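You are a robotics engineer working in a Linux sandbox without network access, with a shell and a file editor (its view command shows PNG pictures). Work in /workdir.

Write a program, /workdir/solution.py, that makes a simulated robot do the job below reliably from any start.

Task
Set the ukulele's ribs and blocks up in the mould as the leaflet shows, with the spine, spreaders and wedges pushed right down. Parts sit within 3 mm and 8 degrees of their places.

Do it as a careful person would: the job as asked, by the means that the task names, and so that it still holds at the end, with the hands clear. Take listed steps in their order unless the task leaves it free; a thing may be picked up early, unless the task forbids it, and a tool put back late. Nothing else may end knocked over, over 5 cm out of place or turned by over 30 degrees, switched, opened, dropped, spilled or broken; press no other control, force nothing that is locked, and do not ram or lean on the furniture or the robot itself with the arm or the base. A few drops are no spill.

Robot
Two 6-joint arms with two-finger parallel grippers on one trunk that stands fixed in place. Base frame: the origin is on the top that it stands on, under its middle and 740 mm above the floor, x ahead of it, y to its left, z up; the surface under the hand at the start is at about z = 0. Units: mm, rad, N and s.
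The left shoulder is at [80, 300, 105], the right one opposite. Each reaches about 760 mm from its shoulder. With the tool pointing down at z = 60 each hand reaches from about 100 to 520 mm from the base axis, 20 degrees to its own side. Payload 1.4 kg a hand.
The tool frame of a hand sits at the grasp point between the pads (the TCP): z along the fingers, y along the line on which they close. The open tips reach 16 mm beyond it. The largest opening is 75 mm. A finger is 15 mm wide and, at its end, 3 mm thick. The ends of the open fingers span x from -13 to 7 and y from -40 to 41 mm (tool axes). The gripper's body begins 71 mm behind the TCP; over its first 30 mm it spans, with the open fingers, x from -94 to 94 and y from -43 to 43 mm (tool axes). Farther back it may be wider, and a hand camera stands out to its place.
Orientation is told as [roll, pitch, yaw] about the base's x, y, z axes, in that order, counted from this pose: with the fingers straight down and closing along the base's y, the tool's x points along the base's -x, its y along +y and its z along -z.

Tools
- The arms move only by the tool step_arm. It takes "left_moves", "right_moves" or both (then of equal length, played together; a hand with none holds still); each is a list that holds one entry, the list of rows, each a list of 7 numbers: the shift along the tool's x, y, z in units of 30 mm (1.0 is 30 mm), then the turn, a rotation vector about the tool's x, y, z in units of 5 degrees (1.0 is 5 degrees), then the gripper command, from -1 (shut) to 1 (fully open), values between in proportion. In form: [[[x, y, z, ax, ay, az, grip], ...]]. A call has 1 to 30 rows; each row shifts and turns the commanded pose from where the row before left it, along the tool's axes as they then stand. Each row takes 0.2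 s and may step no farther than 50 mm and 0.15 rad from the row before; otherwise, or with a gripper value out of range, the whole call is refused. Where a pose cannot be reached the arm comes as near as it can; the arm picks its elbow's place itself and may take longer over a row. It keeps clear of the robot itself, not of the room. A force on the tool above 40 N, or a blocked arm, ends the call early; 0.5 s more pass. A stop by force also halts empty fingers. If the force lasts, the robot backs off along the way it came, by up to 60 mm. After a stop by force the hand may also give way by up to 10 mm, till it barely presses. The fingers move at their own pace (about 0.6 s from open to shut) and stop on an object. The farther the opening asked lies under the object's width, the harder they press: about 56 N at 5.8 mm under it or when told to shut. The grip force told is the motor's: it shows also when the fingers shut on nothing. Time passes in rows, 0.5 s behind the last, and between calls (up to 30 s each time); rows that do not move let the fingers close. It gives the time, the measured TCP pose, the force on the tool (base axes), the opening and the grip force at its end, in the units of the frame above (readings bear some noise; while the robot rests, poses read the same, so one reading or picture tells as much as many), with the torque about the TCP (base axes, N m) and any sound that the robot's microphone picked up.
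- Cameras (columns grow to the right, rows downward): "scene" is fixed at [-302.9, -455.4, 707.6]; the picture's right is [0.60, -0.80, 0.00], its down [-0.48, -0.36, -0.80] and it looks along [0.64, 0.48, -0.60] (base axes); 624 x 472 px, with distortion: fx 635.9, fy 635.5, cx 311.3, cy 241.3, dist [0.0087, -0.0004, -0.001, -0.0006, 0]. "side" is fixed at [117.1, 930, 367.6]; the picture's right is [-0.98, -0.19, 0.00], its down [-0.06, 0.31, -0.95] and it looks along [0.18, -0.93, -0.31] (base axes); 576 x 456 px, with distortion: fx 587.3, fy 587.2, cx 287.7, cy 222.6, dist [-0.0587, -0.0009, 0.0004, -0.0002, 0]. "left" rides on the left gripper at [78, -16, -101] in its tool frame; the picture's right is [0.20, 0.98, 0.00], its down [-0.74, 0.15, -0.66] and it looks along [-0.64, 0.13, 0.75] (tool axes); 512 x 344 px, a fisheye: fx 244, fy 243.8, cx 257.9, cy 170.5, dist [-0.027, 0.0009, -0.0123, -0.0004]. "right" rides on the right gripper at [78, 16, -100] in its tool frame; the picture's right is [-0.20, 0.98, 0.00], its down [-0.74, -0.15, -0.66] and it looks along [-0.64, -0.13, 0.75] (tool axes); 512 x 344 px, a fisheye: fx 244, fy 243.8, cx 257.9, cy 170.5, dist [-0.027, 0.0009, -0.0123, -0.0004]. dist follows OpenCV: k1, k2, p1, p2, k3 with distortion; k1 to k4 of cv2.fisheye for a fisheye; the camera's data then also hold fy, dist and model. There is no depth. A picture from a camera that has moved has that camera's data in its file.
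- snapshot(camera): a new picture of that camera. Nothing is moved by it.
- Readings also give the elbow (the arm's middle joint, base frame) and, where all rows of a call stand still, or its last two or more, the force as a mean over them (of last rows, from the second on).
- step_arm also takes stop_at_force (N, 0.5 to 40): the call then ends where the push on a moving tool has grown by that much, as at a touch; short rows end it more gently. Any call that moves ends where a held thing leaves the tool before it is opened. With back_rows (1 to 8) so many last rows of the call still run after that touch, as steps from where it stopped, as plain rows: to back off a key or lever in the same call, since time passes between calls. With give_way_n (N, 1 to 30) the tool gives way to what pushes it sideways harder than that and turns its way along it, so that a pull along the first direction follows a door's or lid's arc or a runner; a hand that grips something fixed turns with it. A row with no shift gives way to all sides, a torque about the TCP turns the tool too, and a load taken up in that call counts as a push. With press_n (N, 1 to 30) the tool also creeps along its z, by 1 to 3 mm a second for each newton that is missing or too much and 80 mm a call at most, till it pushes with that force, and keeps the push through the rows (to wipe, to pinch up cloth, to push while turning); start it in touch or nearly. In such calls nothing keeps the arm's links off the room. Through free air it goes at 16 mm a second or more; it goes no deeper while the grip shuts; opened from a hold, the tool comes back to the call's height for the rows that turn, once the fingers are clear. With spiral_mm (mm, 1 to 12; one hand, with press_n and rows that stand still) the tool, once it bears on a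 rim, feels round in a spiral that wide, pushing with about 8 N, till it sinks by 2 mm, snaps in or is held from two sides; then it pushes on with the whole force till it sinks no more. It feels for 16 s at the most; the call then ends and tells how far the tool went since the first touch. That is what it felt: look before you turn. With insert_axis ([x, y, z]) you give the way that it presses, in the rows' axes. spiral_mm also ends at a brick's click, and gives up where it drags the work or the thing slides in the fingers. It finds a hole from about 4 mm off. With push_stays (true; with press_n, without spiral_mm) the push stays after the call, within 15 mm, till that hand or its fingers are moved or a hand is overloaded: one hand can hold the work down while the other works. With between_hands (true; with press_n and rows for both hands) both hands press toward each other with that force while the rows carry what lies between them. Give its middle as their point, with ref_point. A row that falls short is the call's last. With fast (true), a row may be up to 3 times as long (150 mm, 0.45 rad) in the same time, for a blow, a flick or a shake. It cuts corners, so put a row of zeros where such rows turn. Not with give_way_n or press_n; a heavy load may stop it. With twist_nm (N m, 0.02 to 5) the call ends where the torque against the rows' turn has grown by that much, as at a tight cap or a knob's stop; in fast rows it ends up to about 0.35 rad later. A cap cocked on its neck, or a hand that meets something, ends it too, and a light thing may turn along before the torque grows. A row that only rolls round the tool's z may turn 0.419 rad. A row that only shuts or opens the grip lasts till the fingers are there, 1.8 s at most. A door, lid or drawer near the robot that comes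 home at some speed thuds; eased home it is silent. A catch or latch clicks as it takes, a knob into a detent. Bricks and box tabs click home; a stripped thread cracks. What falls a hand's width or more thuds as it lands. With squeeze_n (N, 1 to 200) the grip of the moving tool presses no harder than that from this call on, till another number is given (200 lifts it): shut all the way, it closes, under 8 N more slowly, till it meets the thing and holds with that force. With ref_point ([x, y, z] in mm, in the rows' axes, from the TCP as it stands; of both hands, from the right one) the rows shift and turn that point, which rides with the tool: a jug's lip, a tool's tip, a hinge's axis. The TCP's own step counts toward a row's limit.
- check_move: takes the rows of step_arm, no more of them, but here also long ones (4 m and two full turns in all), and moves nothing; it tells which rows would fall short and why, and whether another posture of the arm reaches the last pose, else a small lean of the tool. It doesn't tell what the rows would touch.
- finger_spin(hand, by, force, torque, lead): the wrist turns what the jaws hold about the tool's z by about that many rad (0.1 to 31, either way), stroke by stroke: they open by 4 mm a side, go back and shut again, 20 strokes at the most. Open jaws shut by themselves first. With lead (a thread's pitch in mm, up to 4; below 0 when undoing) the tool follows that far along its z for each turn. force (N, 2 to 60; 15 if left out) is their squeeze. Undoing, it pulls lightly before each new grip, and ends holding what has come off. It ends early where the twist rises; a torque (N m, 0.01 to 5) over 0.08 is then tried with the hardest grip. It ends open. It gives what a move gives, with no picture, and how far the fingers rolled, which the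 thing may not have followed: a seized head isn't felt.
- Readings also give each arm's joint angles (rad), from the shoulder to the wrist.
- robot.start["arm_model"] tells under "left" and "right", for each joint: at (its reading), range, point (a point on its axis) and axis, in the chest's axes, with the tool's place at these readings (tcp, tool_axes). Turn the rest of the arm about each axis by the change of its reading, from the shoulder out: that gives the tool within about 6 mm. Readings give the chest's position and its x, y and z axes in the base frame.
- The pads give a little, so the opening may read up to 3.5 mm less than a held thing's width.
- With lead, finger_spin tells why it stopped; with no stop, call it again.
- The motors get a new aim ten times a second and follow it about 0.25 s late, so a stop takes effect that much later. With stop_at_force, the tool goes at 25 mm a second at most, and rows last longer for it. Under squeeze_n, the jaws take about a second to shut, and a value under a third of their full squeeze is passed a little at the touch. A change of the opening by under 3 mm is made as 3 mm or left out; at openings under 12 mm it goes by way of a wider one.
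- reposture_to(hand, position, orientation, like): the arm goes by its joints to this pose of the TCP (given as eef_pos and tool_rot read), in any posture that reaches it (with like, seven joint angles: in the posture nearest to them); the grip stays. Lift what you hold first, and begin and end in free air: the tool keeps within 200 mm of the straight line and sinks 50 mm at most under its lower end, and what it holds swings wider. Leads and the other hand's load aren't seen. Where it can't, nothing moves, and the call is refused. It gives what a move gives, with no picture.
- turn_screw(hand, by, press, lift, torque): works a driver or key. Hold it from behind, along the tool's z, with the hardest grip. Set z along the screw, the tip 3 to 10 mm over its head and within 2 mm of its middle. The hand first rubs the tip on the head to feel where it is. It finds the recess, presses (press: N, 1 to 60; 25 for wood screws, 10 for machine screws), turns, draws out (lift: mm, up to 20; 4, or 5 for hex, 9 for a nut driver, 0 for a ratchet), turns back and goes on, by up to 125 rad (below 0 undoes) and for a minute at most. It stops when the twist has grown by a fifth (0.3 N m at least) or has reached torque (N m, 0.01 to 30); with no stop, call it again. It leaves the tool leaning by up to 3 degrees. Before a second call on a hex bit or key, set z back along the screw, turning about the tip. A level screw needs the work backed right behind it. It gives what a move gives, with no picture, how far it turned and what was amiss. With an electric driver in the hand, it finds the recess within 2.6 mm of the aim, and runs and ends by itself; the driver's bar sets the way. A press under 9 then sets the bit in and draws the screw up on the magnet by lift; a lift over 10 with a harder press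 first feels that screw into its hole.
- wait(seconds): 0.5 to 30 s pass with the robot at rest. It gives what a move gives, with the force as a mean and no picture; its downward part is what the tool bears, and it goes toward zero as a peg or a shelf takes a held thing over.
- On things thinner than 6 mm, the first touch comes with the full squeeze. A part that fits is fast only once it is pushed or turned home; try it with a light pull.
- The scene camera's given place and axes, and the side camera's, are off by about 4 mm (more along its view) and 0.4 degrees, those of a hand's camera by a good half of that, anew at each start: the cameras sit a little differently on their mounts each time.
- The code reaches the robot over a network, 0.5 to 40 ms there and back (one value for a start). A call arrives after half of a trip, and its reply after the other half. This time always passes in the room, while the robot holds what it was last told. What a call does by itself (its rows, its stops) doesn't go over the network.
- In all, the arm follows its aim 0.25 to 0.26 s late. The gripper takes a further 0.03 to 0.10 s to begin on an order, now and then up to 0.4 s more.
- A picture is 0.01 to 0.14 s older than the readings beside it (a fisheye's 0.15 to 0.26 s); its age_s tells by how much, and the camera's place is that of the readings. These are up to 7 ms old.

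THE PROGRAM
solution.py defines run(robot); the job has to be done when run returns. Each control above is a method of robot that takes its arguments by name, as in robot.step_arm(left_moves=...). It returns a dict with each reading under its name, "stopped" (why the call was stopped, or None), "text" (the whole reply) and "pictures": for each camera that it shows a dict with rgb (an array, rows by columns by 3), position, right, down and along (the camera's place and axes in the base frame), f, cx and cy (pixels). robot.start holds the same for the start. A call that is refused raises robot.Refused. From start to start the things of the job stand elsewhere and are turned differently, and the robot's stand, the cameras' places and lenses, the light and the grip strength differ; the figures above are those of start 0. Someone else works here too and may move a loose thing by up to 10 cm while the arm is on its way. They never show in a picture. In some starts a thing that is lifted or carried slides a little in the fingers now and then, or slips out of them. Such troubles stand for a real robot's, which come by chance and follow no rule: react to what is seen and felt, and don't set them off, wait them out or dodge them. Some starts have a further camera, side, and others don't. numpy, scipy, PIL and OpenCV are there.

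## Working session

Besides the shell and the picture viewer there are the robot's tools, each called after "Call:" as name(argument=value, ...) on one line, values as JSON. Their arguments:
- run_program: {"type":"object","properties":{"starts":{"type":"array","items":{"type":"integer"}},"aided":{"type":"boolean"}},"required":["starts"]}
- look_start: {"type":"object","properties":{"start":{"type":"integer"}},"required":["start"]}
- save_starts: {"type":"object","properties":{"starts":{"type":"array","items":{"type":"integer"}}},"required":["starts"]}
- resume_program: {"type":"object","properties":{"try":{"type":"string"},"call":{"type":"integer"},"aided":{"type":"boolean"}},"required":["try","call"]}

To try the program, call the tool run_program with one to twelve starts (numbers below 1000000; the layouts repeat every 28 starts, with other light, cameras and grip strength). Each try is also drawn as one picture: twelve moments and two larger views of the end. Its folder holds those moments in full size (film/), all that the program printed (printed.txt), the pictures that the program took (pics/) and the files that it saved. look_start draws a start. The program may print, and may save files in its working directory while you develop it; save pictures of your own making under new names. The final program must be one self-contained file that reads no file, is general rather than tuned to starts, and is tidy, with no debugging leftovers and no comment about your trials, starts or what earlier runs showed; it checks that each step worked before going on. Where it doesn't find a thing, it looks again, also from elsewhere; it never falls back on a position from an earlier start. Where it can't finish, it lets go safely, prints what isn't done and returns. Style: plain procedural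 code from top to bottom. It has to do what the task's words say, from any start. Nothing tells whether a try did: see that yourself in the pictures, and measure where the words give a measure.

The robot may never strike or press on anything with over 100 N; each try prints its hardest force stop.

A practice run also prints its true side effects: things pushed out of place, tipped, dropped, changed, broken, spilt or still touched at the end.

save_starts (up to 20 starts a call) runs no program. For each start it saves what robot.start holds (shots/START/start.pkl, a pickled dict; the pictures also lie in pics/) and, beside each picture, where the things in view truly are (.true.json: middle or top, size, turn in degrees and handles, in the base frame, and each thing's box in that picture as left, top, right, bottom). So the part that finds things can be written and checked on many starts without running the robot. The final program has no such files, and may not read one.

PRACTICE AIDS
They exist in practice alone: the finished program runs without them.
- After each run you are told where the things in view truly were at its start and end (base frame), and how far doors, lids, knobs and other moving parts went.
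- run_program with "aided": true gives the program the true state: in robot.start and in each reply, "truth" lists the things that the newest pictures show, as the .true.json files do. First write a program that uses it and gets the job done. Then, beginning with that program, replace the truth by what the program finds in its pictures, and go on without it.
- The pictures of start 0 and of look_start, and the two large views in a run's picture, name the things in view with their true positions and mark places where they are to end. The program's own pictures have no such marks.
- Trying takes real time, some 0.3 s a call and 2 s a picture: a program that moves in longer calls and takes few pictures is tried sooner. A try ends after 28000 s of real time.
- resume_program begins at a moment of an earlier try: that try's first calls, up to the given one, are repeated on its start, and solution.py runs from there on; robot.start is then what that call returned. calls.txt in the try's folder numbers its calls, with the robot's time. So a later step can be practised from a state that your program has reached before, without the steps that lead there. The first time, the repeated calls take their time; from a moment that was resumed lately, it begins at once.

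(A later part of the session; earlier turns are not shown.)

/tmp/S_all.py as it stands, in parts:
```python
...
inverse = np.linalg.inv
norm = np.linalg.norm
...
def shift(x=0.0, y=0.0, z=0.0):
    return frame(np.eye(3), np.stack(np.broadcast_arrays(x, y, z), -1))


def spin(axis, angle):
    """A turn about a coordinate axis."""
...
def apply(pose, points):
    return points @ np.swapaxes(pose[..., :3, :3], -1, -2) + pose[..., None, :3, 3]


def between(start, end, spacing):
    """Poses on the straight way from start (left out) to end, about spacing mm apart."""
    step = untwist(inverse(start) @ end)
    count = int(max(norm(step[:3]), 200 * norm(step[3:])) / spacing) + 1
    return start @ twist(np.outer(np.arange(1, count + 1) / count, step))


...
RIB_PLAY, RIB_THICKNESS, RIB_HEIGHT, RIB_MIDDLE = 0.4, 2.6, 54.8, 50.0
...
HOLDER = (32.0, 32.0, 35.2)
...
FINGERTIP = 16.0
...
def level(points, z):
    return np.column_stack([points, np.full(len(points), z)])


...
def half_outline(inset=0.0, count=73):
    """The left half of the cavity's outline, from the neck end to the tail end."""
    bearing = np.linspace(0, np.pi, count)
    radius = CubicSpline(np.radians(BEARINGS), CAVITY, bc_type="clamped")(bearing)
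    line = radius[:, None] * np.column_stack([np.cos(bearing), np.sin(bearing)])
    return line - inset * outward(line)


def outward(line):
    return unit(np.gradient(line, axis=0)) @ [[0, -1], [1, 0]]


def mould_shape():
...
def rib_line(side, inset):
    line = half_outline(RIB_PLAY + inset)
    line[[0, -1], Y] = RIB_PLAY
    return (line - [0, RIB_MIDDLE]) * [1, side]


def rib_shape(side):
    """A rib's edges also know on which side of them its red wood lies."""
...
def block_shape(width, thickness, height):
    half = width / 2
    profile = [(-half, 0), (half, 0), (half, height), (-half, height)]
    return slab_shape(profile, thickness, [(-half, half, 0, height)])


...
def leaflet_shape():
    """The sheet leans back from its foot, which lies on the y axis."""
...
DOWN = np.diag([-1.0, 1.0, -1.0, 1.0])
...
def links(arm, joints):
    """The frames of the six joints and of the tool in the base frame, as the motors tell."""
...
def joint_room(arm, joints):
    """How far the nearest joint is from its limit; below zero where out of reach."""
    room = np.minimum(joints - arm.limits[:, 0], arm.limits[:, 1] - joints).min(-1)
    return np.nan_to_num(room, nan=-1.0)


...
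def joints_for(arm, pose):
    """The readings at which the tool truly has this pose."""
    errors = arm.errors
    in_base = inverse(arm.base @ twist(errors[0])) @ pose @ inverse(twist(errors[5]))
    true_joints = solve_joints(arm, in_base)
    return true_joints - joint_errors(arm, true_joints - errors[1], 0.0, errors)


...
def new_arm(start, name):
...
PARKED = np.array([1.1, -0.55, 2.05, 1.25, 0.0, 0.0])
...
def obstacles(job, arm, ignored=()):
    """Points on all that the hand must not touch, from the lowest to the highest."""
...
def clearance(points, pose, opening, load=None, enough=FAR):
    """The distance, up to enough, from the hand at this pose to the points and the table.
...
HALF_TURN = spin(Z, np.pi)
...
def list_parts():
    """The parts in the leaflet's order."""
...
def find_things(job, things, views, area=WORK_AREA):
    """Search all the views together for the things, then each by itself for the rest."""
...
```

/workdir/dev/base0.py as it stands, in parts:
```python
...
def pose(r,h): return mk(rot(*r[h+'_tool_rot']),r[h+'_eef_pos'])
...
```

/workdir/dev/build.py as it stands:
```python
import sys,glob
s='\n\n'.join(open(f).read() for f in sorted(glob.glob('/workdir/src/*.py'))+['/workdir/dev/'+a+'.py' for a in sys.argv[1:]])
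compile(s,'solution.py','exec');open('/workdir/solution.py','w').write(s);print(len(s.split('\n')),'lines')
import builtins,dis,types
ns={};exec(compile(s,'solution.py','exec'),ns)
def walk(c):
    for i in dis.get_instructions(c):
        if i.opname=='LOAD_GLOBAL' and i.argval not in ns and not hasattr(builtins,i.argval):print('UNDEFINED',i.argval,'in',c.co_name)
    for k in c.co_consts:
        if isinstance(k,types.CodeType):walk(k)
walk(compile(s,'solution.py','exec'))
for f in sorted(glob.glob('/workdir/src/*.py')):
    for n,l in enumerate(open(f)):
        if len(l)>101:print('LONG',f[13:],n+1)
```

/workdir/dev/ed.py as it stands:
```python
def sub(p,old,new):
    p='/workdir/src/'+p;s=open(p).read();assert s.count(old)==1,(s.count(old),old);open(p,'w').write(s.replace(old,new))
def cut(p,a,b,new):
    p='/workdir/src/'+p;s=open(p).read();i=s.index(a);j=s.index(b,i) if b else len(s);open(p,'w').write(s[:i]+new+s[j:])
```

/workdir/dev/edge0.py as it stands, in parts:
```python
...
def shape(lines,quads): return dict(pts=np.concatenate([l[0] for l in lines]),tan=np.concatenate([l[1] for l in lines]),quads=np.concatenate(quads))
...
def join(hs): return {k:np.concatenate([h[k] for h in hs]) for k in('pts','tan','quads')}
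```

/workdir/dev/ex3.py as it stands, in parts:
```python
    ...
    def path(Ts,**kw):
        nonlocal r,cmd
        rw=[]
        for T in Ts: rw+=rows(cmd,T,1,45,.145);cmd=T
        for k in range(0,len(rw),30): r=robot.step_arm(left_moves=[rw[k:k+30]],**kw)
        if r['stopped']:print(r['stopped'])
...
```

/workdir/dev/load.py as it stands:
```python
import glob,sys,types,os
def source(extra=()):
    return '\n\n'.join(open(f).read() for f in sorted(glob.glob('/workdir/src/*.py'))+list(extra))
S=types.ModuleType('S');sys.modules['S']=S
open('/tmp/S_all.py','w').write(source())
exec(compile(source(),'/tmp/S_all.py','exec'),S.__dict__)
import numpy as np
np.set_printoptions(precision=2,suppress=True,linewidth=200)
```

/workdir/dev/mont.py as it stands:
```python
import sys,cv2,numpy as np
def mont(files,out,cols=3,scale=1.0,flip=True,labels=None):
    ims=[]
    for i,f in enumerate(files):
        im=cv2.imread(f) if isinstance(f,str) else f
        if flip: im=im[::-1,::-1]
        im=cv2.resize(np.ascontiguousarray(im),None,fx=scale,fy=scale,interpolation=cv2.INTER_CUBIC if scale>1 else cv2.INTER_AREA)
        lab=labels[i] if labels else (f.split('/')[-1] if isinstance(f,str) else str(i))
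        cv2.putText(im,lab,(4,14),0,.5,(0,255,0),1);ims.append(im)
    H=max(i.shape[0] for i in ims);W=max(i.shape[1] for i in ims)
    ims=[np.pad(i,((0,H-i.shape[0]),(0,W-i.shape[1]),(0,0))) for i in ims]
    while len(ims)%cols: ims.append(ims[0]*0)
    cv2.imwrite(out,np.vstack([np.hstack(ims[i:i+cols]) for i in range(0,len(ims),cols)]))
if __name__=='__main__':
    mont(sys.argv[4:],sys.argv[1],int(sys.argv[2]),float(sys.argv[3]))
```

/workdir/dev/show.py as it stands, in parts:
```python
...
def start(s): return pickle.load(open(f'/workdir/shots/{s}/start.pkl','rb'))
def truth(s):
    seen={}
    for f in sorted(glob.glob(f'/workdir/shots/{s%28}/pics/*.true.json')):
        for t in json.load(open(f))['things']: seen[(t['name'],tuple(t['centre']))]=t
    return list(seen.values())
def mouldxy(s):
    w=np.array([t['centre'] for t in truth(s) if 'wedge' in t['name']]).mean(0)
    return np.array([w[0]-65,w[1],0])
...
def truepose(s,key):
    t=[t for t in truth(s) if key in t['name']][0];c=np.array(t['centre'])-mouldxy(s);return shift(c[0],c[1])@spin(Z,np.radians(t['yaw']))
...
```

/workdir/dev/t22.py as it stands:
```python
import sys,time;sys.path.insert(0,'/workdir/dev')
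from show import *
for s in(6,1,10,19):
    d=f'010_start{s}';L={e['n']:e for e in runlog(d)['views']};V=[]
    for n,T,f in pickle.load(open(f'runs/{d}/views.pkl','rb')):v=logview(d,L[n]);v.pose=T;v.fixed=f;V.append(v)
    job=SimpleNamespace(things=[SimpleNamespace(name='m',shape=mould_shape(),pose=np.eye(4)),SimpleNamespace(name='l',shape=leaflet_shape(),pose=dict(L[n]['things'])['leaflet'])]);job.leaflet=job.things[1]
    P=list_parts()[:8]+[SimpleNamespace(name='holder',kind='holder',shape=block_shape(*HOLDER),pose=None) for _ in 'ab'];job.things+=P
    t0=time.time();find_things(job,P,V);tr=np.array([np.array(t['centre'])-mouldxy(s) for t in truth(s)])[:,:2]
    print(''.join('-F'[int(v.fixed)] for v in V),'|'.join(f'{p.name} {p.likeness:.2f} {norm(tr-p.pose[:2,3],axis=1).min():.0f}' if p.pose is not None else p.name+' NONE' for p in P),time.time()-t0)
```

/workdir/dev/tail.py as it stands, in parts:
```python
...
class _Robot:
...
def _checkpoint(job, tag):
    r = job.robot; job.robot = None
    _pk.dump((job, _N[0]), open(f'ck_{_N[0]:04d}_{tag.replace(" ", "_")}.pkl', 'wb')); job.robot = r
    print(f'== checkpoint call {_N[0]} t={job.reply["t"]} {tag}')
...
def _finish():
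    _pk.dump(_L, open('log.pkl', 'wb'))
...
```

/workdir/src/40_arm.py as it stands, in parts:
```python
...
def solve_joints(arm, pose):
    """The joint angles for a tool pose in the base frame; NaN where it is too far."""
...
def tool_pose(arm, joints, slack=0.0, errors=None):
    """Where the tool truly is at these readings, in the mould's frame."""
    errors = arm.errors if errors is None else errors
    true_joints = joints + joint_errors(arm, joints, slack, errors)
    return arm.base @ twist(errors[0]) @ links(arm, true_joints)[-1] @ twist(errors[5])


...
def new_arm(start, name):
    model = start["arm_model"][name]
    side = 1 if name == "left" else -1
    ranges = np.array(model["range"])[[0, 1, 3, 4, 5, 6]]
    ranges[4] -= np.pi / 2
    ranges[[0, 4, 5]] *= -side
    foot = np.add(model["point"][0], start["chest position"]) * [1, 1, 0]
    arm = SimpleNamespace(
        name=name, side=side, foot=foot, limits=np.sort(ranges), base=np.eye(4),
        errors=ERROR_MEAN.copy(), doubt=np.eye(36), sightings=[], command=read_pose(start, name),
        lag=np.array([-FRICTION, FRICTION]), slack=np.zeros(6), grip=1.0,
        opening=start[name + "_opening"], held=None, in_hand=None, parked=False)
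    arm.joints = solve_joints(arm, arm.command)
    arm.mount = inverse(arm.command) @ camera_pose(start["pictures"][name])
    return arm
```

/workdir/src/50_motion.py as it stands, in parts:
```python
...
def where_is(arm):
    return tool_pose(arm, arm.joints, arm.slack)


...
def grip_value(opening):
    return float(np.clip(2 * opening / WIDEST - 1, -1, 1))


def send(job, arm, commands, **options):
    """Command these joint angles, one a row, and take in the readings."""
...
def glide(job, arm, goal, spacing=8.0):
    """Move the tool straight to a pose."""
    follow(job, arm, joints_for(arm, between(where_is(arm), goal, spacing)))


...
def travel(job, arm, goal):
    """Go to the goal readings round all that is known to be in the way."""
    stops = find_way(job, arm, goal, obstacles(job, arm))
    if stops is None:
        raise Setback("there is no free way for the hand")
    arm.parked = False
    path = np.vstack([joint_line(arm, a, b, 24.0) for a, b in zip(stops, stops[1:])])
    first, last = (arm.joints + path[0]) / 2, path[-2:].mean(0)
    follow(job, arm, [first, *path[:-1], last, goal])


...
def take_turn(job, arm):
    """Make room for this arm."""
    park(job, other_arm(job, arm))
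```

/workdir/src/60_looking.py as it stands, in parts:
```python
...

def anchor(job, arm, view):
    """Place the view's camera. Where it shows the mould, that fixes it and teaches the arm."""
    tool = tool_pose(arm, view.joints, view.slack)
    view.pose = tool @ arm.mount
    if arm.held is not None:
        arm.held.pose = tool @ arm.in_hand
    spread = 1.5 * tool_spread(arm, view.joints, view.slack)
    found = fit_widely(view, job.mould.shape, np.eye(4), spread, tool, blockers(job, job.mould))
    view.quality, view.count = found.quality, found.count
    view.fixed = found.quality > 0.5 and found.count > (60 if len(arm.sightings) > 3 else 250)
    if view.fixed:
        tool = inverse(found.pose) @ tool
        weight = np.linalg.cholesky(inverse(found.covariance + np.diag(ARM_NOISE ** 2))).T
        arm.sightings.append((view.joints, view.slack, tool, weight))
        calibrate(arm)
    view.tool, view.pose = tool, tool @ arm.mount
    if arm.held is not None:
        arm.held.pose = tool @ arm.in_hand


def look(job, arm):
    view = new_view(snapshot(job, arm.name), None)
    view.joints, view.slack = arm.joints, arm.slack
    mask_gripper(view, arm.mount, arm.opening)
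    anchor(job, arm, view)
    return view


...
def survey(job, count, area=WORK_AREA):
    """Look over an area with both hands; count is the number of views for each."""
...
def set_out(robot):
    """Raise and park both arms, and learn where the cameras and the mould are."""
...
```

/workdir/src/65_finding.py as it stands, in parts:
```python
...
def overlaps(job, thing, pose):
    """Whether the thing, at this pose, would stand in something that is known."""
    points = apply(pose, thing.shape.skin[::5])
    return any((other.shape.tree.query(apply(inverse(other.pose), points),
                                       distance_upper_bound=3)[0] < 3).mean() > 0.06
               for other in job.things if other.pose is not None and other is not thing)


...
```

```bash
cd /workdir; sed -i 's/distance_upper_bound=3)\[0\] < 3).mean() > 0.06/distance_upper_bound=3)[0] < 3).mean() > 0.2/' src/65_finding.py; sed -i 's/for s in(6,1,10,19)/for s in map(int,sys.argv[1:])/' dev/t22.py; python3 dev/t22.py 1; python3 - <<'E'
import sys;sys.path.insert(0,'/workdir/dev')
from show import *
# best plan clearance of one rib in the cavity, by yaw
from scipy.optimize import minimize
half=half_outline(0,721);cav=np.vstack([half,half[-2::-1]*[1,-1]]);ang=np.unwrap(np.arctan2(cav[:,1],cav[:,0]));rad=norm(cav,axis=1)
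rib=half_outline(.4,181);rib[[0,-1],1]=.7
def cl(dx,dy,yaw):
    p=apply(shift(dx,dy)@spin(Z,yaw),level(rib,0));a=np.arctan2(p[:,1],p[:,0])%(2*np.pi);i=np.clip(np.searchsorted(ang,a),1,len(cav)-2)
    n=outward(cav)[i];return -((p[:,:2]-cav[i])*n).sum(1).max()
for dy in(-2,-4,-8,-12,-20):
    print(dy,[(y,round(max(cl(dx,dy,np.radians(y)) for dx in np.arange(-8,8,.1)),2)) for y in(-12,-8,-4,-2,0,2,4,8,12)])
E
```

```text
FFFFF-FFFFFFF-FFFF left rib 0.65 10|right rib 0.69 8|neck block 0.64 0|tail block 0.66 0|spine 0.42 2|long spreader 0.53 1|short spreader 0.54 2|medium spreader 0.56 1|holder 0.54 0|holder 0.48 0 28.75834345817566
-2 [(-12, np.float64(-8.59)), (-8, np.float64(-5.04)), (-4, np.float64(-1.38)), (-2, np.float64(0.32)), (0, np.float64(0.38)), (2, np.float64(-0.09)), (4, np.float64(-2.47)), (8, np.float64(-6.81)), (12, np.float64(-10.75))]
-4 [(-12, np.float64(-6.67)), (-8, np.float64(-3.09)), (-4, np.float64(0.37)), (-2, np.float64(0.33)), (0, np.float64(0.36)), (2, np.float64(0.21)), (4, np.float64(-0.56)), (8, np.float64(-5.08)), (12, np.float64(-9.14))]
-8 [(-12, np.float64(-2.8)), (-8, np.float64(0.62)), (-4, np.float64(0.34)), (-2, np.float64(0.33)), (0, np.float64(0.34)), (2, np.float64(0.19)), (4, np.float64(0.14)), (8, np.float64(-1.42)), (12, np.float64(-5.76))]
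-12 [(-12, np.float64(0.34)), (-8, np.float64(0.33)), (-4, np.float64(0.25)), (-2, np.float64(0.25)), (0, np.float64(0.24)), (2, np.float64(0.17)), (4, np.float64(0.13)), (8, np.float64(0.27)), (12, np.float64(-2.16))]
-20 [(-12, np.float64(-1.74)), (-8, np.float64(-1.04)), (-4, np.float64(-0.5)), (-2, np.float64(-0.29)), (0, np.float64(-0.14)), (2, np.float64(-0.09)), (4, np.float64(-0.07)), (8, np.float64(-0.1)), (12, np.float64(-0.08))]
```

```bash
cd /workdir; python3 - <<'E'
import sys;sys.path.insert(0,'/workdir/dev')
from show import *
st=start(0)
for n in('left','right'):
    a=new_arm(st,n);print(a.limits.T,a.foot)
h=rib_shape(1);l=rib_line(1,1.3);w=norm(np.gradient(l,axis=0),axis=1);print('com',(l*w[:,None]).sum(0)/w.sum());print(np.c_[np.arange(73),l,np.degrees(np.arctan2(*outward(l).T[::-1]))][20:46:2])
E
cat > src/70_planning.py <<'E'
# ---------------------------------------------------------------------------------------------
# Choosing a hand and a grip
# ---------------------------------------------------------------------------------------------

STANDOFF = 45.0
TILTS = np.radians([0, 8, -8, 16, -16, 24, -24, 32, -32, 40, -40])
LEAST_ROOM = 2.0


def handles(part):
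    """Where the part can be taken: a frame on its top with y across it, the width there, the
    depths to which the fingers may reach, and a cost."""
    length, thickness, height = np.ptp(part.shape.points, axis=0)
    if part.kind == "rib":
        line = rib_line(np.sign(part.goal[Y, 3]), RIB_THICKNESS / 2)
        for k in range(27, 36):
            heading = np.arctan2(*(line[k + 1] - line[k - 1])[::-1])
            yield (shift(*line[k], height) @ spin(Z, heading), RIB_THICKNESS, (14,),
                   0.15 * abs(k - 30))
    elif part.kind in ("block", "wedge"):
        across_mould = part.kind == "block"
        for turned, width in ((True, length), (False, thickness)):
            yield (shift(z=height) @ spin(Z, turned * np.pi / 2), width,
                   (36, 30, 24, 18, 14, 10), 0 if turned == across_mould else 3)
    else:
        for x in (0, -10, 10, -20, 20) if part.kind == "spreader" else (-4, -12, -20, -30):
            yield shift(x, 0, height), thickness, (26, 22, 18, 14), 0.04 * abs(x)


def grips(part):
    """The tool's poses in the part's frame, with their widths and costs."""
    options = [(top @ turn @ DOWN @ spin(Y, tilt) @ shift(z=depth - FINGERTIP), width,
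                cost + 4 * tilt ** 2 + 20 / depth)
               for top, width, depths, cost in handles(part)
               for turn in (np.eye(4), HALF_TURN) for tilt in TILTS for depth in depths]
    return [np.array(column) for column in zip(*options)]


def awkwardness(arm, tools, rise):
    """A cost for working at these tool poses and up to rise above; infinite if out of reach."""
    joints = joints_for(arm, np.stack([tools, shift(z=rise) @ tools]))
    room = joint_room(arm, joints).min(0)
    stretch = np.nan_to_num(joints[..., 2]).min(0)
    cost = 10 * np.maximum(0, 0.15 - room) + 3 * np.maximum(0, 0.8 - stretch)
    return np.where(room > 0.04, cost, np.inf)


def room_above(points, tool, opening, rise):
    """The hand's least clearance on its way straight down to the tool pose."""
    return min(clearance(points, shift(z=z) @ tool, opening, enough=8.0)
               for z in (0, 6, 14, rise / 2, rise))


def tightness(room):
    return np.inf if room < LEAST_ROOM else 0.06 * max(0, 6 - room) ** 2


def plan_carry(job, part, source, targets, rise):
    """The cheapest way for one hand to take the part at source and set it down at a target."""
    holds, widths, costs = grips(part)
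    options = []
    for arm in job.arms:
        taking = costs + awkwardness(arm, source @ holds, STANDOFF)
        for target in targets:
            total = taking + awkwardness(arm, target @ holds, rise)
            options += [(total[k], arm, target, k) for k in np.flatnonzero(np.isfinite(total))]
    points = {arm.name: obstacles(job, arm, [part]) for arm in job.arms}
    best = None
    for cost, arm, target, k in sorted(options, key=lambda option: option[0]):
        if best is not None and cost >= best.cost:
            break
        cost += tightness(room_above(points[arm.name], target @ holds[k], widths[k] + 8, rise))
        for gap in (20, 14, 9) if np.isfinite(cost) else ():
            room = room_above(points[arm.name], source @ holds[k], widths[k] + gap, STANDOFF)
            total = cost + tightness(room) + 0.05 * (20 - gap)
            if total < (np.inf if best is None else best.cost):
                best = SimpleNamespace(arm=arm, hold=holds[k], width=widths[k], target=target,
                                       opening=widths[k] + gap, rise=rise, cost=total)
            if room >= 6:
                break
    return best


def goal_poses(part):
    return [part.goal, part.goal @ HALF_TURN][:1 + part.reversible]


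def hover_rise(job, part):
    """How far above its goal the part clears all that it has to pass."""
    plan = apply(part.goal, part.shape.points)[:, :2]
    around = np.vstack([apply(thing.pose, thing.shape.skin) for thing in job.things
                        if thing is job.mould or getattr(thing, "seated", False)])
    near = cKDTree(plan).query(around[:, :2], distance_upper_bound=15)[0] < 15
    return around[near, Z].max() + 10 - part.goal[Z, 3]
E
cat > dev/t24.py <<'E'
import sys,time;sys.path.insert(0,'/workdir/dev')
from show import *
def truejob(s):
    st=start(s%28);job=SimpleNamespace(arms=[new_arm(st,n) for n in('left','right')]);m=mouldxy(s)
    for a in job.arms:a.base=shift(*-m);a.joints=PARKED*[a.side,1,1,1,1,1];a.parked=True
    job.mould=SimpleNamespace(name='mould',shape=mould_shape(),pose=np.eye(4));job.leaflet=SimpleNamespace(name='leaflet',shape=leaflet_shape(),pose=shift(163))
    job.surroundings=np.stack(np.meshgrid(range(60,400,10),[-490,490],range(0,300,10)),-1).reshape(-1,3)
    job.parts=list_parts();job.holders=[SimpleNamespace(name='holder',shape=block_shape(*HOLDER),pose=shift(65,y)) for y in(152,-152)]
    T=truth(s)
    for p in job.parts:
        if p.kind=='rib':
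            sg=np.sign(p.goal[1,3]);t=[t for t in T if 'rib' in t['name'] and (t['centre'][1]-m[1])*sg>0][0];c=np.array(t['centre'])-m
            p.pose=shift(c[0],c[1])@spin(Z,np.radians(t['yaw'])-sg*np.pi/2)@shift(0,sg*9.5)
        elif p.kind=='wedge':p.pose=shift(65,152 if 'neck' in p.name else -152,4)
        else:p.pose=truepose(s,p.name)
    job.things=[job.mould,job.leaflet]+job.parts+job.holders;return job
if __name__=='__main__':
  for s in map(int,sys.argv[1:]):
    job=truejob(s);o=[];t0=time.time()
    for p in job.parts:
        r=hover_rise(job,p);b=plan_carry(job,p,p.pose,goal_poses(p),r)
        if b is None:o.append('--NONE--')
        else:
            tilt=np.degrees(np.arcsin(b.hold[2,0]));tip=(b.hold@[0,0,16,1])[2]
            o.append(f'{b.arm.name[0]}{b.cost:.1f}/{tilt:.0f}/w{b.width:.0f}/d{np.ptp(p.shape.points[:,2])-tip:.0f}')
        p.pose=p.goal;p.seated=True
    print(s,mouldxy(s)[:2],' '.join(o),f'{time.time()-t0:.0f}s',flush=True)
E
(python3 dev/t24.py $(seq 0 13) > /tmp/a.txt &  python3 dev/t24.py $(seq 14 27) > /tmp/b.txt; wait); cat /tmp/a.txt /tmp/b.txt
```

```text
[[-3.02 -1.54  0.03 -1.54 -1.54 -2.06]
 [ 2.58  2.06  3.05  1.54  1.54  2.06]] [ 60.1 300.1   0. ]
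[[-2.58 -1.54  0.03 -1.54 -1.54 -2.06]
 [ 3.02  2.06  3.05  1.54  1.54  2.06]] [  60.1 -299.9    0. ]
com [-3.87  1.23]
[[ 20.    49.88   7.25 106.15]
 [ 22.    39.42   3.97 106.78]
 [ 24.    31.22   1.83 101.41]
 [ 26.    24.65   0.99  92.5 ]
 [ 28.    19.04   1.24  82.46]
 [ 30.    13.99   2.33  73.95]
 [ 32.     9.18   3.98  68.81]
 [ 34.     4.29   6.11  63.83]
 [ 36.    -0.87   8.94  59.09]
 [ 38.    -6.52  12.52  57.18]
 [ 40.   -12.88  16.56  58.67]
 [ 42.   -20.13  20.69  62.6 ]
 [ 44.   -28.28  24.41  68.77]]
0 [310. 120.] l1.5/0/w3/d14 l2.1/16/w3/d13 l2.4/-16/w38/d10 l3.3/8/w30/d14 r4.1/-32/w18/d12 l2.1/-16/w16/d25 l5.2/-40/w16/d11 l2.2/-8/w16/d26 l2.5/-16/w14/d10 l2.0/-24/w14/d33 4s
1 [360. -30.] l1.9/-8/w3/d14 r1.9/-8/w3/d14 r9.0/40/w18/d8 r2.3/-16/w30/d13 r1.0/-8/w18/d26 l2.1/-16/w16/d25 r2.1/-16/w16/d25 r2.9/-24/w16/d16 l4.0/-40/w14/d8 r2.0/-24/w14/d33 3s
2 [310.  20.] l1.5/0/w3/d14 r1.9/-8/w3/d14 l2.8/-24/w38/d9 l1.5/-16/w30/d35 r1.0/-8/w18/d26 l2.1/-16/w16/d25 r2.1/-16/w16/d25 l3.2/-8/w16/d26 l2.8/-24/w14/d9 r2.0/-24/w14/d33 3s
3 [ 360. -230.] r1.9/-8/w3/d14 r1.8/0/w3/d14 r2.4/-16/w38/d10 r1.5/-16/w30/d35 r0.9/0/w18/d26 --NONE-- r2.1/-16/w16/d25 r2.2/-8/w16/d26 r2.4/-16/w14/d10 r2.0/-24/w14/d33 5s
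4 [310.  20.] l1.5/0/w3/d14 r1.9/-8/w3/d14 l2.8/-24/w38/d9 l1.7/-16/w30/d29 --NONE-- l2.1/-16/w16/d25 r2.1/-16/w16/d25 l2.4/-16/w16/d17 l2.8/-24/w14/d9 r2.0/-24/w14/d33 3s
5 [360. -30.] l1.9/-8/w3/d14 r1.9/-8/w3/d14 r3.3/-32/w38/d8 l1.5/-16/w30/d35 r1.0/-8/w18/d26 l2.1/-16/w16/d25 r2.1/-16/w16/d25 l3.9/-32/w16/d12 l4.0/-40/w14/d8 r2.0/-24/w14/d33 2s
6 [360. 120.] l1.5/0/w3/d14 l2.7/24/w3/d13 l2.8/-24/w38/d9 l2.1/-16/w30/d35 --NONE-- l2.1/-16/w16/d25 l2.3/-24/w16/d24 l2.4/-16/w16/d17 l2.7/-24/w14/d9 l2.1/-32/w14/d31 2s
7 [360. 120.] l1.5/0/w3/d14 r3.2/-24/w3/d13 l2.8/-24/w38/d9 l4.2/0/w30/d10 r4.7/-32/w18/d12 l2.1/-16/w16/d25 l2.1/-16/w16/d25 l2.4/-16/w16/d17 l2.7/-24/w14/d9 l2.1/-32/w14/d31 4s
8 [ 360. -130.] r2.7/24/w3/d13 r1.9/-8/w3/d14 r2.6/-16/w38/d10 r1.6/-24/w30/d33 --NONE-- l3.0/-32/w16/d19 r2.1/-16/w16/d25 r2.4/-16/w16/d17 r3.1/-24/w14/d9 r2.0/-24/w14/d33 4s
9 [360. 120.] l1.5/0/w3/d14 l2.7/24/w3/d13 l2.8/-24/w38/d9 --NONE-- l4.1/-32/w18/d12 l2.1/-16/w16/d25 l2.3/-16/w16/d25 l2.4/-16/w16/d17 l2.7/-24/w14/d9 l2.1/-32/w14/d31 3s
10 [ 360. -130.] r2.7/24/w3/d13 r1.9/-8/w3/d14 r7.6/16/w18/d10 r1.5/-16/w30/d35 --NONE-- l3.0/-32/w16/d19 r2.1/-16/w16/d25 r2.4/-16/w16/d17 r3.1/-24/w14/d9 r2.0/-24/w14/d33 3s
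11 [360. 120.] l1.5/0/w3/d14 l2.7/24/w3/d13 l2.8/-24/w38/d9 l3.2/0/w30/d10 --NONE-- l2.1/-16/w16/d25 r5.0/-40/w16/d11 l2.4/-16/w16/d17 l2.7/-24/w14/d9 l2.1/-32/w14/d31 3s
12 [360.  70.] l1.9/-8/w3/d14 r2.5/-16/w3/d13 l2.8/-24/w38/d9 l1.5/-16/w30/d35 --NONE-- l2.1/-16/w16/d25 l2.8/-24/w16/d16 l2.5/-16/w16/d21 l2.8/-24/w14/d9 r2.1/-32/w14/d31 3s
13 [360. 120.] l1.5/0/w3/d14 l2.7/24/w3/d13 l2.8/-24/w38/d9 l3.2/0/w30/d10 r4.7/-32/w18/d12 l2.1/-16/w16/d25 l2.3/-24/w16/d24 l3.0/8/w16/d14 l2.7/-24/w14/d9 l2.1/-32/w14/d31 4s
14 [310. 120.] l1.5/0/w3/d14 l2.6/24/w3/d13 l2.4/-16/w38/d10 l1.5/-16/w30/d35 --NONE-- l2.1/-16/w16/d25 r2.8/-32/w16/d22 l2.2/-8/w16/d26 l2.5/-16/w14/d10 l2.0/-24/w14/d33 3s
15 [260.  70.] l1.5/0/w3/d14 r1.9/-8/w3/d14 r3.3/-32/w38/d8 l1.8/-16/w30/d35 r1.4/-16/w18/d21 l2.1/-16/w16/d25 r5.7/-40/w16/d11 l2.2/-8/w16/d26 l2.5/-16/w14/d10 l2.0/-24/w14/d33 4s
16 [360. 120.] l1.5/0/w3/d14 l2.8/24/w3/d13 l2.8/-24/w38/d9 r2.8/-40/w30/d23 r4.7/-32/w18/d12 l2.1/-16/w16/d25 r5.0/-40/w16/d11 l2.4/-16/w16/d17 l2.7/-24/w14/d9 l2.1/-32/w14/d31 5s
17 [360. 120.] l1.5/0/w3/d14 --NONE-- l3.2/-24/w38/d9 l1.5/-16/w30/d35 r4.7/-32/w18/d12 l2.1/-16/w16/d25 r5.0/-40/w16/d11 l2.4/-16/w16/d17 l2.7/-24/w14/d9 l2.1/-32/w14/d31 6s
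18 [360.  70.] l1.9/-8/w3/d14 r2.5/-16/w3/d13 l3.0/-24/w38/d9 l4.3/0/w30/d10 r2.6/-24/w18/d13 l2.1/-16/w16/d25 r2.8/-32/w16/d22 l2.7/-16/w16/d21 l2.7/-24/w14/d9 r2.1/-32/w14/d31 4s
19 [360. -30.] l1.9/-8/w3/d14 r1.9/-8/w3/d14 r3.3/-32/w38/d8 r1.5/-16/w30/d35 --NONE-- l2.1/-16/w16/d25 --NONE-- l3.9/-32/w16/d12 l4.0/-40/w14/d8 r2.0/-24/w14/d33 4s
20 [360.  70.] l1.9/0/w3/d14 r2.9/-16/w3/d13 l2.8/-24/w38/d9 l1.5/-16/w30/d35 --NONE-- l2.1/-16/w16/d25 l2.8/-32/w16/d22 l2.5/-16/w16/d21 l2.7/-24/w14/d9 r2.1/-32/w14/d31 2s
21 [360.  70.] l1.9/0/w3/d14 r2.5/-16/w3/d13 l2.8/-24/w38/d9 l1.5/-16/w30/d35 --NONE-- l2.1/-16/w16/d25 r2.8/-32/w16/d22 l4.0/16/w16/d13 l2.7/-24/w14/d9 r2.1/-32/w14/d31 5s
22 [360.  70.] l1.9/-8/w3/d14 r2.5/-16/w3/d13 l2.8/-24/w38/d9 l1.5/-16/w30/d35 r2.6/-24/w18/d13 l2.1/-16/w16/d25 r2.8/-32/w16/d22 l2.5/-16/w16/d21 l2.7/-24/w14/d9 r2.1/-32/w14/d31 2s
23 [360.  70.] l1.9/-8/w3/d14 r2.5/-16/w3/d13 l2.8/-24/w38/d9 l1.5/-16/w30/d35 --NONE-- l2.3/-24/w16/d24 l2.8/-32/w16/d22 l2.5/-16/w16/d21 l2.7/-24/w14/d9 r2.1/-32/w14/d31 2s
24 [360.  70.] l1.9/0/w3/d14 r2.5/-16/w3/d13 l2.8/-24/w38/d9 l2.2/-16/w30/d23 --NONE-- l2.1/-16/w16/d25 l2.8/-32/w16/d22 l2.7/-16/w16/d21 l2.7/-24/w14/d9 r2.1/-32/w14/d31 3s
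25 [360.  70.] l1.9/0/w3/d14 r2.5/-16/w3/d13 l2.8/-24/w38/d9 l1.5/-16/w30/d35 --NONE-- l2.1/-16/w16/d25 --NONE-- l2.5/-16/w16/d21 l2.7/-24/w14/d9 r2.1/-32/w14/d31 2s
26 [360. -30.] l1.9/-8/w3/d14 r1.9/-8/w3/d14 r3.3/-32/w38/d8 l1.5/-16/w30/d35 r1.0/-8/w18/d26 l2.1/-16/w16/d25 r2.1/-16/w16/d25 --NONE-- l4.0/-40/w14/d8 r2.0/-24/w14/d33 2s
27 [ 360. -130.] r2.7/24/w3/d13 r1.9/-8/w3/d14 r2.6/-16/w38/d10 r1.9/-16/w30/d23 --NONE-- l3.0/-32/w16/d19 r2.1/-16/w16/d25 r2.4/-16/w16/d17 r3.1/-24/w14/d9 r2.0/-24/w14/d33 3s
```

```bash
cd /workdir; cat > /tmp/e.py <<'E'
import sys;sys.path.insert(0,'/workdir/dev')
from ed import *
sub('50_motion.py','return tool_pose(arm, arm.joints, arm.slack)','return tool_pose(arm, arm.joints, arm.slack) @ arm.trim')
sub('50_motion.py','joints_for(arm, between(where_is(arm), goal, spacing)))','joints_for(arm, between(where_is(arm), goal, spacing) @ inverse(arm.trim)))')
sub('50_motion.py','    arm.parked = False\n','    arm.parked, arm.trim = False, np.eye(4)\n')
sub('40_arm.py','held=None, in_hand=None, parked=False)','held=None, in_hand=None, parked=False, trim=np.eye(4))')
sub('40_arm.py','''grip=1.0,
        opening=start[name + "_opening"], held''','''grip=1.0,
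        opening=start[name + "_opening"],
        held''')
sub('60_looking.py','''    anchor(job, arm, view)
    return view
''','''    anchor(job, arm, view)
    if view.fixed:
        arm.trim = inverse(tool_pose(arm, arm.joints, arm.slack)) @ view.tool
    return view
''')
sub('60_looking.py','''    tool = tool_pose(arm, view.joints, view.slack)
''','''    tool = tool_pose(arm, view.joints, view.slack) @ view.trim
''')
sub('60_looking.py','view.joints, view.slack = arm.joints, arm.slack','view.joints, view.slack, view.trim = arm.joints, arm.slack, arm.trim')
E
python3 /tmp/e.py
cat > dev/ex9.py <<'E'
def run(robot):
    robot=_Robot(robot);globals()['_VERBOSE']=False
    try:
        job=set_out(robot);views=survey(job,5)
        job.parts=list_parts();job.holders=[SimpleNamespace(name='holder',kind='holder',shape=block_shape(*HOLDER),pose=None) for _ in 'ab']
        job.things+=job.parts+job.holders;P=job.parts[:8]+job.holders
        find_things(job,P,views)
        for h,w in zip(sorted(job.holders,key=lambda h:-h.pose[1,3]),job.parts[8:]):w.pose=shift(*h.pose[:2,3],4)
        _checkpoint(job,'found')
        arm=job.arms[0];take_turn(job,arm);arm.grip=grip_value(45)
        G=shift(-132,0,50)@DOWN@spin(Z,np.pi/2)
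        if joint_room(arm,joints_for(arm,shift(z=40)@G))<.1:G=G@HALF_TURN
        travel(job,arm,joints_for(arm,shift(z=40)@G));look(job,arm);glide(job,arm,shift(z=-4)@G)
        arm.grip=-1;c=solve_joints(arm,arm.command);send(job,arm,[c]*6);print('opening',arm.opening);c=arm.joints.copy();D=[]
        for j,a in enumerate((.04,.05,.06,.12,.12,.15)):
            for f in(.5,1,.5,0,-.5,-1,-.5,0):
                k=c.copy();k[j]+=a*f;send(job,arm,[k]*4);r=job.reply
                D.append((j,k,arm.joints,r['left_wrist_force'],r['left_wrist_torque']))
        _pk.dump((arm,D),open('stiff.pkl','wb'));print(job.reply['text'])
        arm.grip=grip_value(45);send(job,arm,[c]*4);glide(job,arm,shift(z=40)@G)
        arm.grip=-1;glide(job,arm,shift(z=20)@G)
        r=robot.step_arm(left_moves=[[[0,0,0,0,0,0,-1]]*10],press_n=8);print(r['text'])
        r=robot.step_arm(left_moves=[[[0,0,0,0,0,0,-1]]*3]);print(r['left_eef_pos'],r['left_wrist_force'])
        r=robot.step_arm(left_moves=[[[0,0,-.3,0,0,0,-1]]*4]);print(r['left_eef_pos'],r['left_wrist_force'])
    finally:_finish()
E
python3 dev/build.py tail ex9
```

```text
1412 lines
```

Call:
run_program(starts=[2])

```text
start 2: the program ran to its end; ended at 228 s after 114 calls; force stops 0; side effects: none; picture: runs/011_start2/film.png
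truly, at the start (base frame, mm): bent mahogany rib middle [310.0, -160.0, 28.0], turned -90.0 degrees; bent mahogany rib middle [310.0, 200.0, 28.0], turned 90.0 degrees; wide neck block middle [155.0, -135.0, 36.0], turned -117.0 degrees; narrow tail block middle [123.0, 49.0, 36.0], turned 175.0 degrees; notched spine middle [368.0, -305.0, 20.0], turned 80.0 degrees; long spreader middle [379.0, 308.0, 24.0], turned -31.0 degrees; short spreader middle [101.0, -144.0, 24.0], turned 98.0 degrees; medium spreader middle [211.0, 294.0, 24.0], turned -9.0 degrees; walnut wedge middle [375.0, -132.0, 48.0], turned 0.0 degrees; walnut wedge middle [375.0, 172.0, 48.0], turned 0.0 degrees; brass saddle middle [278.0, 356.0, 7.0], turned -90.0 degrees; silver bridge bar middle [387.0, 440.0, 6.0], turned 0.0 degrees; black tailpiece middle [330.0, 440.0, 6.0], turned 0.0 degrees; brass saddle middle [278.0, 404.0, 7.0], turned -90.0 degrees; brass thumb nut middle [228.0, 358.0, 5.0], turned -90.0 degrees; brass saddle middle [278.0, 452.0, 7.0], turned -90.0 degrees
truly, at the end (base frame, mm): bent mahogany rib middle [310.0, -160.0, 28.0], turned -90.0 degrees; bent mahogany rib middle [310.0, 200.0, 28.0], turned 90.0 degrees; wide neck block middle [155.0, -135.0, 36.0], turned -117.0 degrees; narrow tail block middle [123.0, 49.0, 36.0], turned 175.0 degrees; notched spine middle [368.0, -305.0, 20.0], turned 80.0 degrees; long spreader middle [379.0, 308.0, 24.0], turned -31.0 degrees; short spreader middle [101.0, -144.0, 24.0], turned 98.0 degrees; medium spreader middle [211.0, 294.0, 24.0], turned -9.0 degrees; walnut wedge middle [375.0, -132.0, 48.0], turned 0.0 degrees; walnut wedge middle [375.0, 172.0, 48.0], turned 0.0 degrees; large volume potentiometer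 middle [139.0, -535.0, 18.0], turned -90.0 degrees; large volume potentiometer middle [69.0, -535.0, 18.0], turned -90.0 degrees; blue tone potentiometer middle [209.0, -535.0, 18.0], turned -90.0 degrees; black jack socket middle [278.0, -535.0, 11.0], turned -90.0 degrees; tapered control panel middle [70.0, -700.0, 11.0], turned -90.0 degrees; brass thumb nut middle [228.0, 358.0, 5.0], turned -90.0 degrees
== checkpoint call 55 t=118.0 found
opening 26.6
t: 218.7
left_eef_pos: [180.3, 26.3, 48.6]
left_tool_rot: [-0.035, 0.014, -1.576]
left_wrist_force: [1.3, 1.3, 1.4]
left_mean force: [1.02, 0.84, 0.95]
left_wrist_torque: [-0.13, 0.27, 0.05]
left_opening: 26.4
left_grip_force: 59.9
left_joint angles: [1.197, 0.318, 0.0, 1.765, 1.084, 1.543, -0.379]
left_elbow: [96.9, 205.0, 355.9]
right_eef_pos: [134.5, -454.4, 167.7]
right_tool_rot: [-0.012, -0.396, -1.098]
right_wrist_force: [0.7, -0.3, -0.2]
right_mean force: [0.42, 0.07, 0.76]
right_wrist_torque: [0.06, 0.0, -0.04]
right_opening: 0.0
right_grip_force: 40.4
right_joint angles: [-1.112, -0.562, 0.0, 2.059, 1.248, 1.578, -0.012]
right_elbow: [5.9, -191.9, 328.0]
left joints allow a turn about the tool's z of: [1.745, -2.618]
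chest position: [0.0, -0.1, 105.0]
chest axes: [[1.0, 0.0, 0.0], [0.0, 1.0, 0.0], [0.0, 0.0, 1.0]]
t: 225.4
left_eef_pos: [177.2, 29.3, 68.2]
left_tool_rot: [-0.034, 0.014, -1.59]
left_wrist_force: [1.8, -3.4, 10.1]
left_mean force: [1.79, -3.63, 7.25]
left_wrist_torque: [0.0, 0.06, -0.02]
left_opening: 0.0
left_grip_force: 46.2
left_joint angles: [1.203, 0.286, 0.0, 1.726, 1.155, 1.545, -0.387]
left_elbow: [93.9, 212.0, 357.9]
right_eef_pos: [134.5, -454.5, 167.6]
right_tool_rot: [-0.012, -0.396, -1.098]
right_wrist_force: [0.5, -0.1, 0.6]
right_mean force: [0.38, -0.25, 0.82]
right_wrist_torque: [0.09, -0.02, -0.04]
right_opening: 0.0
right_grip_force: 40.2
right_joint angles: [-1.112, -0.562, 0.0, 2.061, 1.248, 1.58, -0.012]
right_elbow: [5.9, -191.9, 328.0]
left joints allow a turn about the tool's z of: [1.571, -2.618]
chest position: [0.0, -0.1, 105.0]
chest axes: [[1.0, 0.0, 0.0001], [0.0, 1.0, 0.0], [-0.0001, 0.0, 1.0]]
[177.2, 29.4, 68.2] [1.1, -3.5, 10.0]
[179.2, 25.6, 81.4] [0.1, 1.9, -3.1]
```

```bash
cd /workdir; cat > dev/t25.py <<'E'
import sys,time;sys.path.insert(0,'/workdir/dev')
from show import *
arm,D=pickle.load(open('runs/011_start2/stiff.pkl','rb'))
def jac(q):
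    F=links(arm,q);p=F[-1][:3,3];return np.array([np.r_[np.cross(f[:3,a],p-f[:3,3])/1000,f[:3,a]] for f,a in zip(F,(Z,Y,Y,Y,X,Z))])
E=np.array([k-q for j,k,q,F,M in D]);T=np.array([-jac(q)@np.r_[F,M] for j,k,q,F,M in D]);J=np.array([d[0] for d in D])
for j in range(6):
    A=np.c_[E[:,j],np.ones(len(E))];c=np.linalg.lstsq(A,T[:,j],rcond=None)[0];print(j,c,np.std(T[:,j]-A@c))
    print('   e',E[J==j,j]*1e3,'\n   t',T[J==j,j],'\n   q',(np.array([d[2][j] for d in D])[J==j]-D[0][2][j])*1e3)
E
python3 dev/t25.py
```

```text
0 [71.23 -0.19] 0.25142023204903735
   e [ 12.25  27.97  10.13  -4.02 -21.7  -40.48 -22.26  -4.25] 
   t [ 0.29  1.59  0.77 -0.31 -2.14 -3.31 -1.53 -0.14] 
   q [ 0.    4.28  2.12 -3.73 -6.05 -7.27 -5.49 -3.5 ]
1 [51.68  0.12] 0.5947126788218321
   e [ 23.54  46.5   23.84  -2.   -25.91 -49.65 -25.1   -1.22] 
   t [ 1.46  2.58  1.41 -0.2  -1.08 -2.27 -1.13 -0.1 ] 
   q [1.83 3.87 1.53 2.37 1.28 0.02 0.47 1.59]
2 [70.91 -0.01] 0.44781195279996816
   e [ 32.61  48.64  19.63  -7.43 -37.33 -57.72 -28.95   1.5 ] 
   t [ 2.77  4.04  1.64  0.27 -2.27 -3.83 -1.92 -0.24] 
   q [-1.92 12.06 11.06  8.12  8.03 -1.58 -0.35 -0.81]
3 [ 7.46 -0.12] 0.3691908334189789
   e [  51.51  110.17   51.17   -2.11  -59.09 -115.16  -58.34   -2.28] 
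   t [ 0.55  0.79  0.38 -0.09 -0.46 -0.83 -0.44 -0.15] 
   q [ 6.72  8.05  7.06  0.33 -2.69 -6.62 -3.44  0.5 ]
4 [ 9.25 -0.04] 0.11640961469328068
   e [  47.34  104.56   45.85   -7.99  -63.52 -120.93  -64.45   -7.24] 
   t [ 0.36  1.06  0.49  0.15 -0.55 -1.08 -0.59 -0.04] 
   q [10.77 13.55 12.26  6.1   1.63 -0.96  2.56  5.35]
5 [ 8.97 -0.01] 0.053009646095852125
   e [  71.48  142.3    69.85   -0.53  -72.28 -143.37  -71.14   -0.53] 
   t [ 0.61  1.23  0.64  0.02 -0.67 -1.31 -0.67 -0.01] 
   q [ 4.75  8.94  6.38  1.77 -1.48 -5.39 -2.62  1.77]
```

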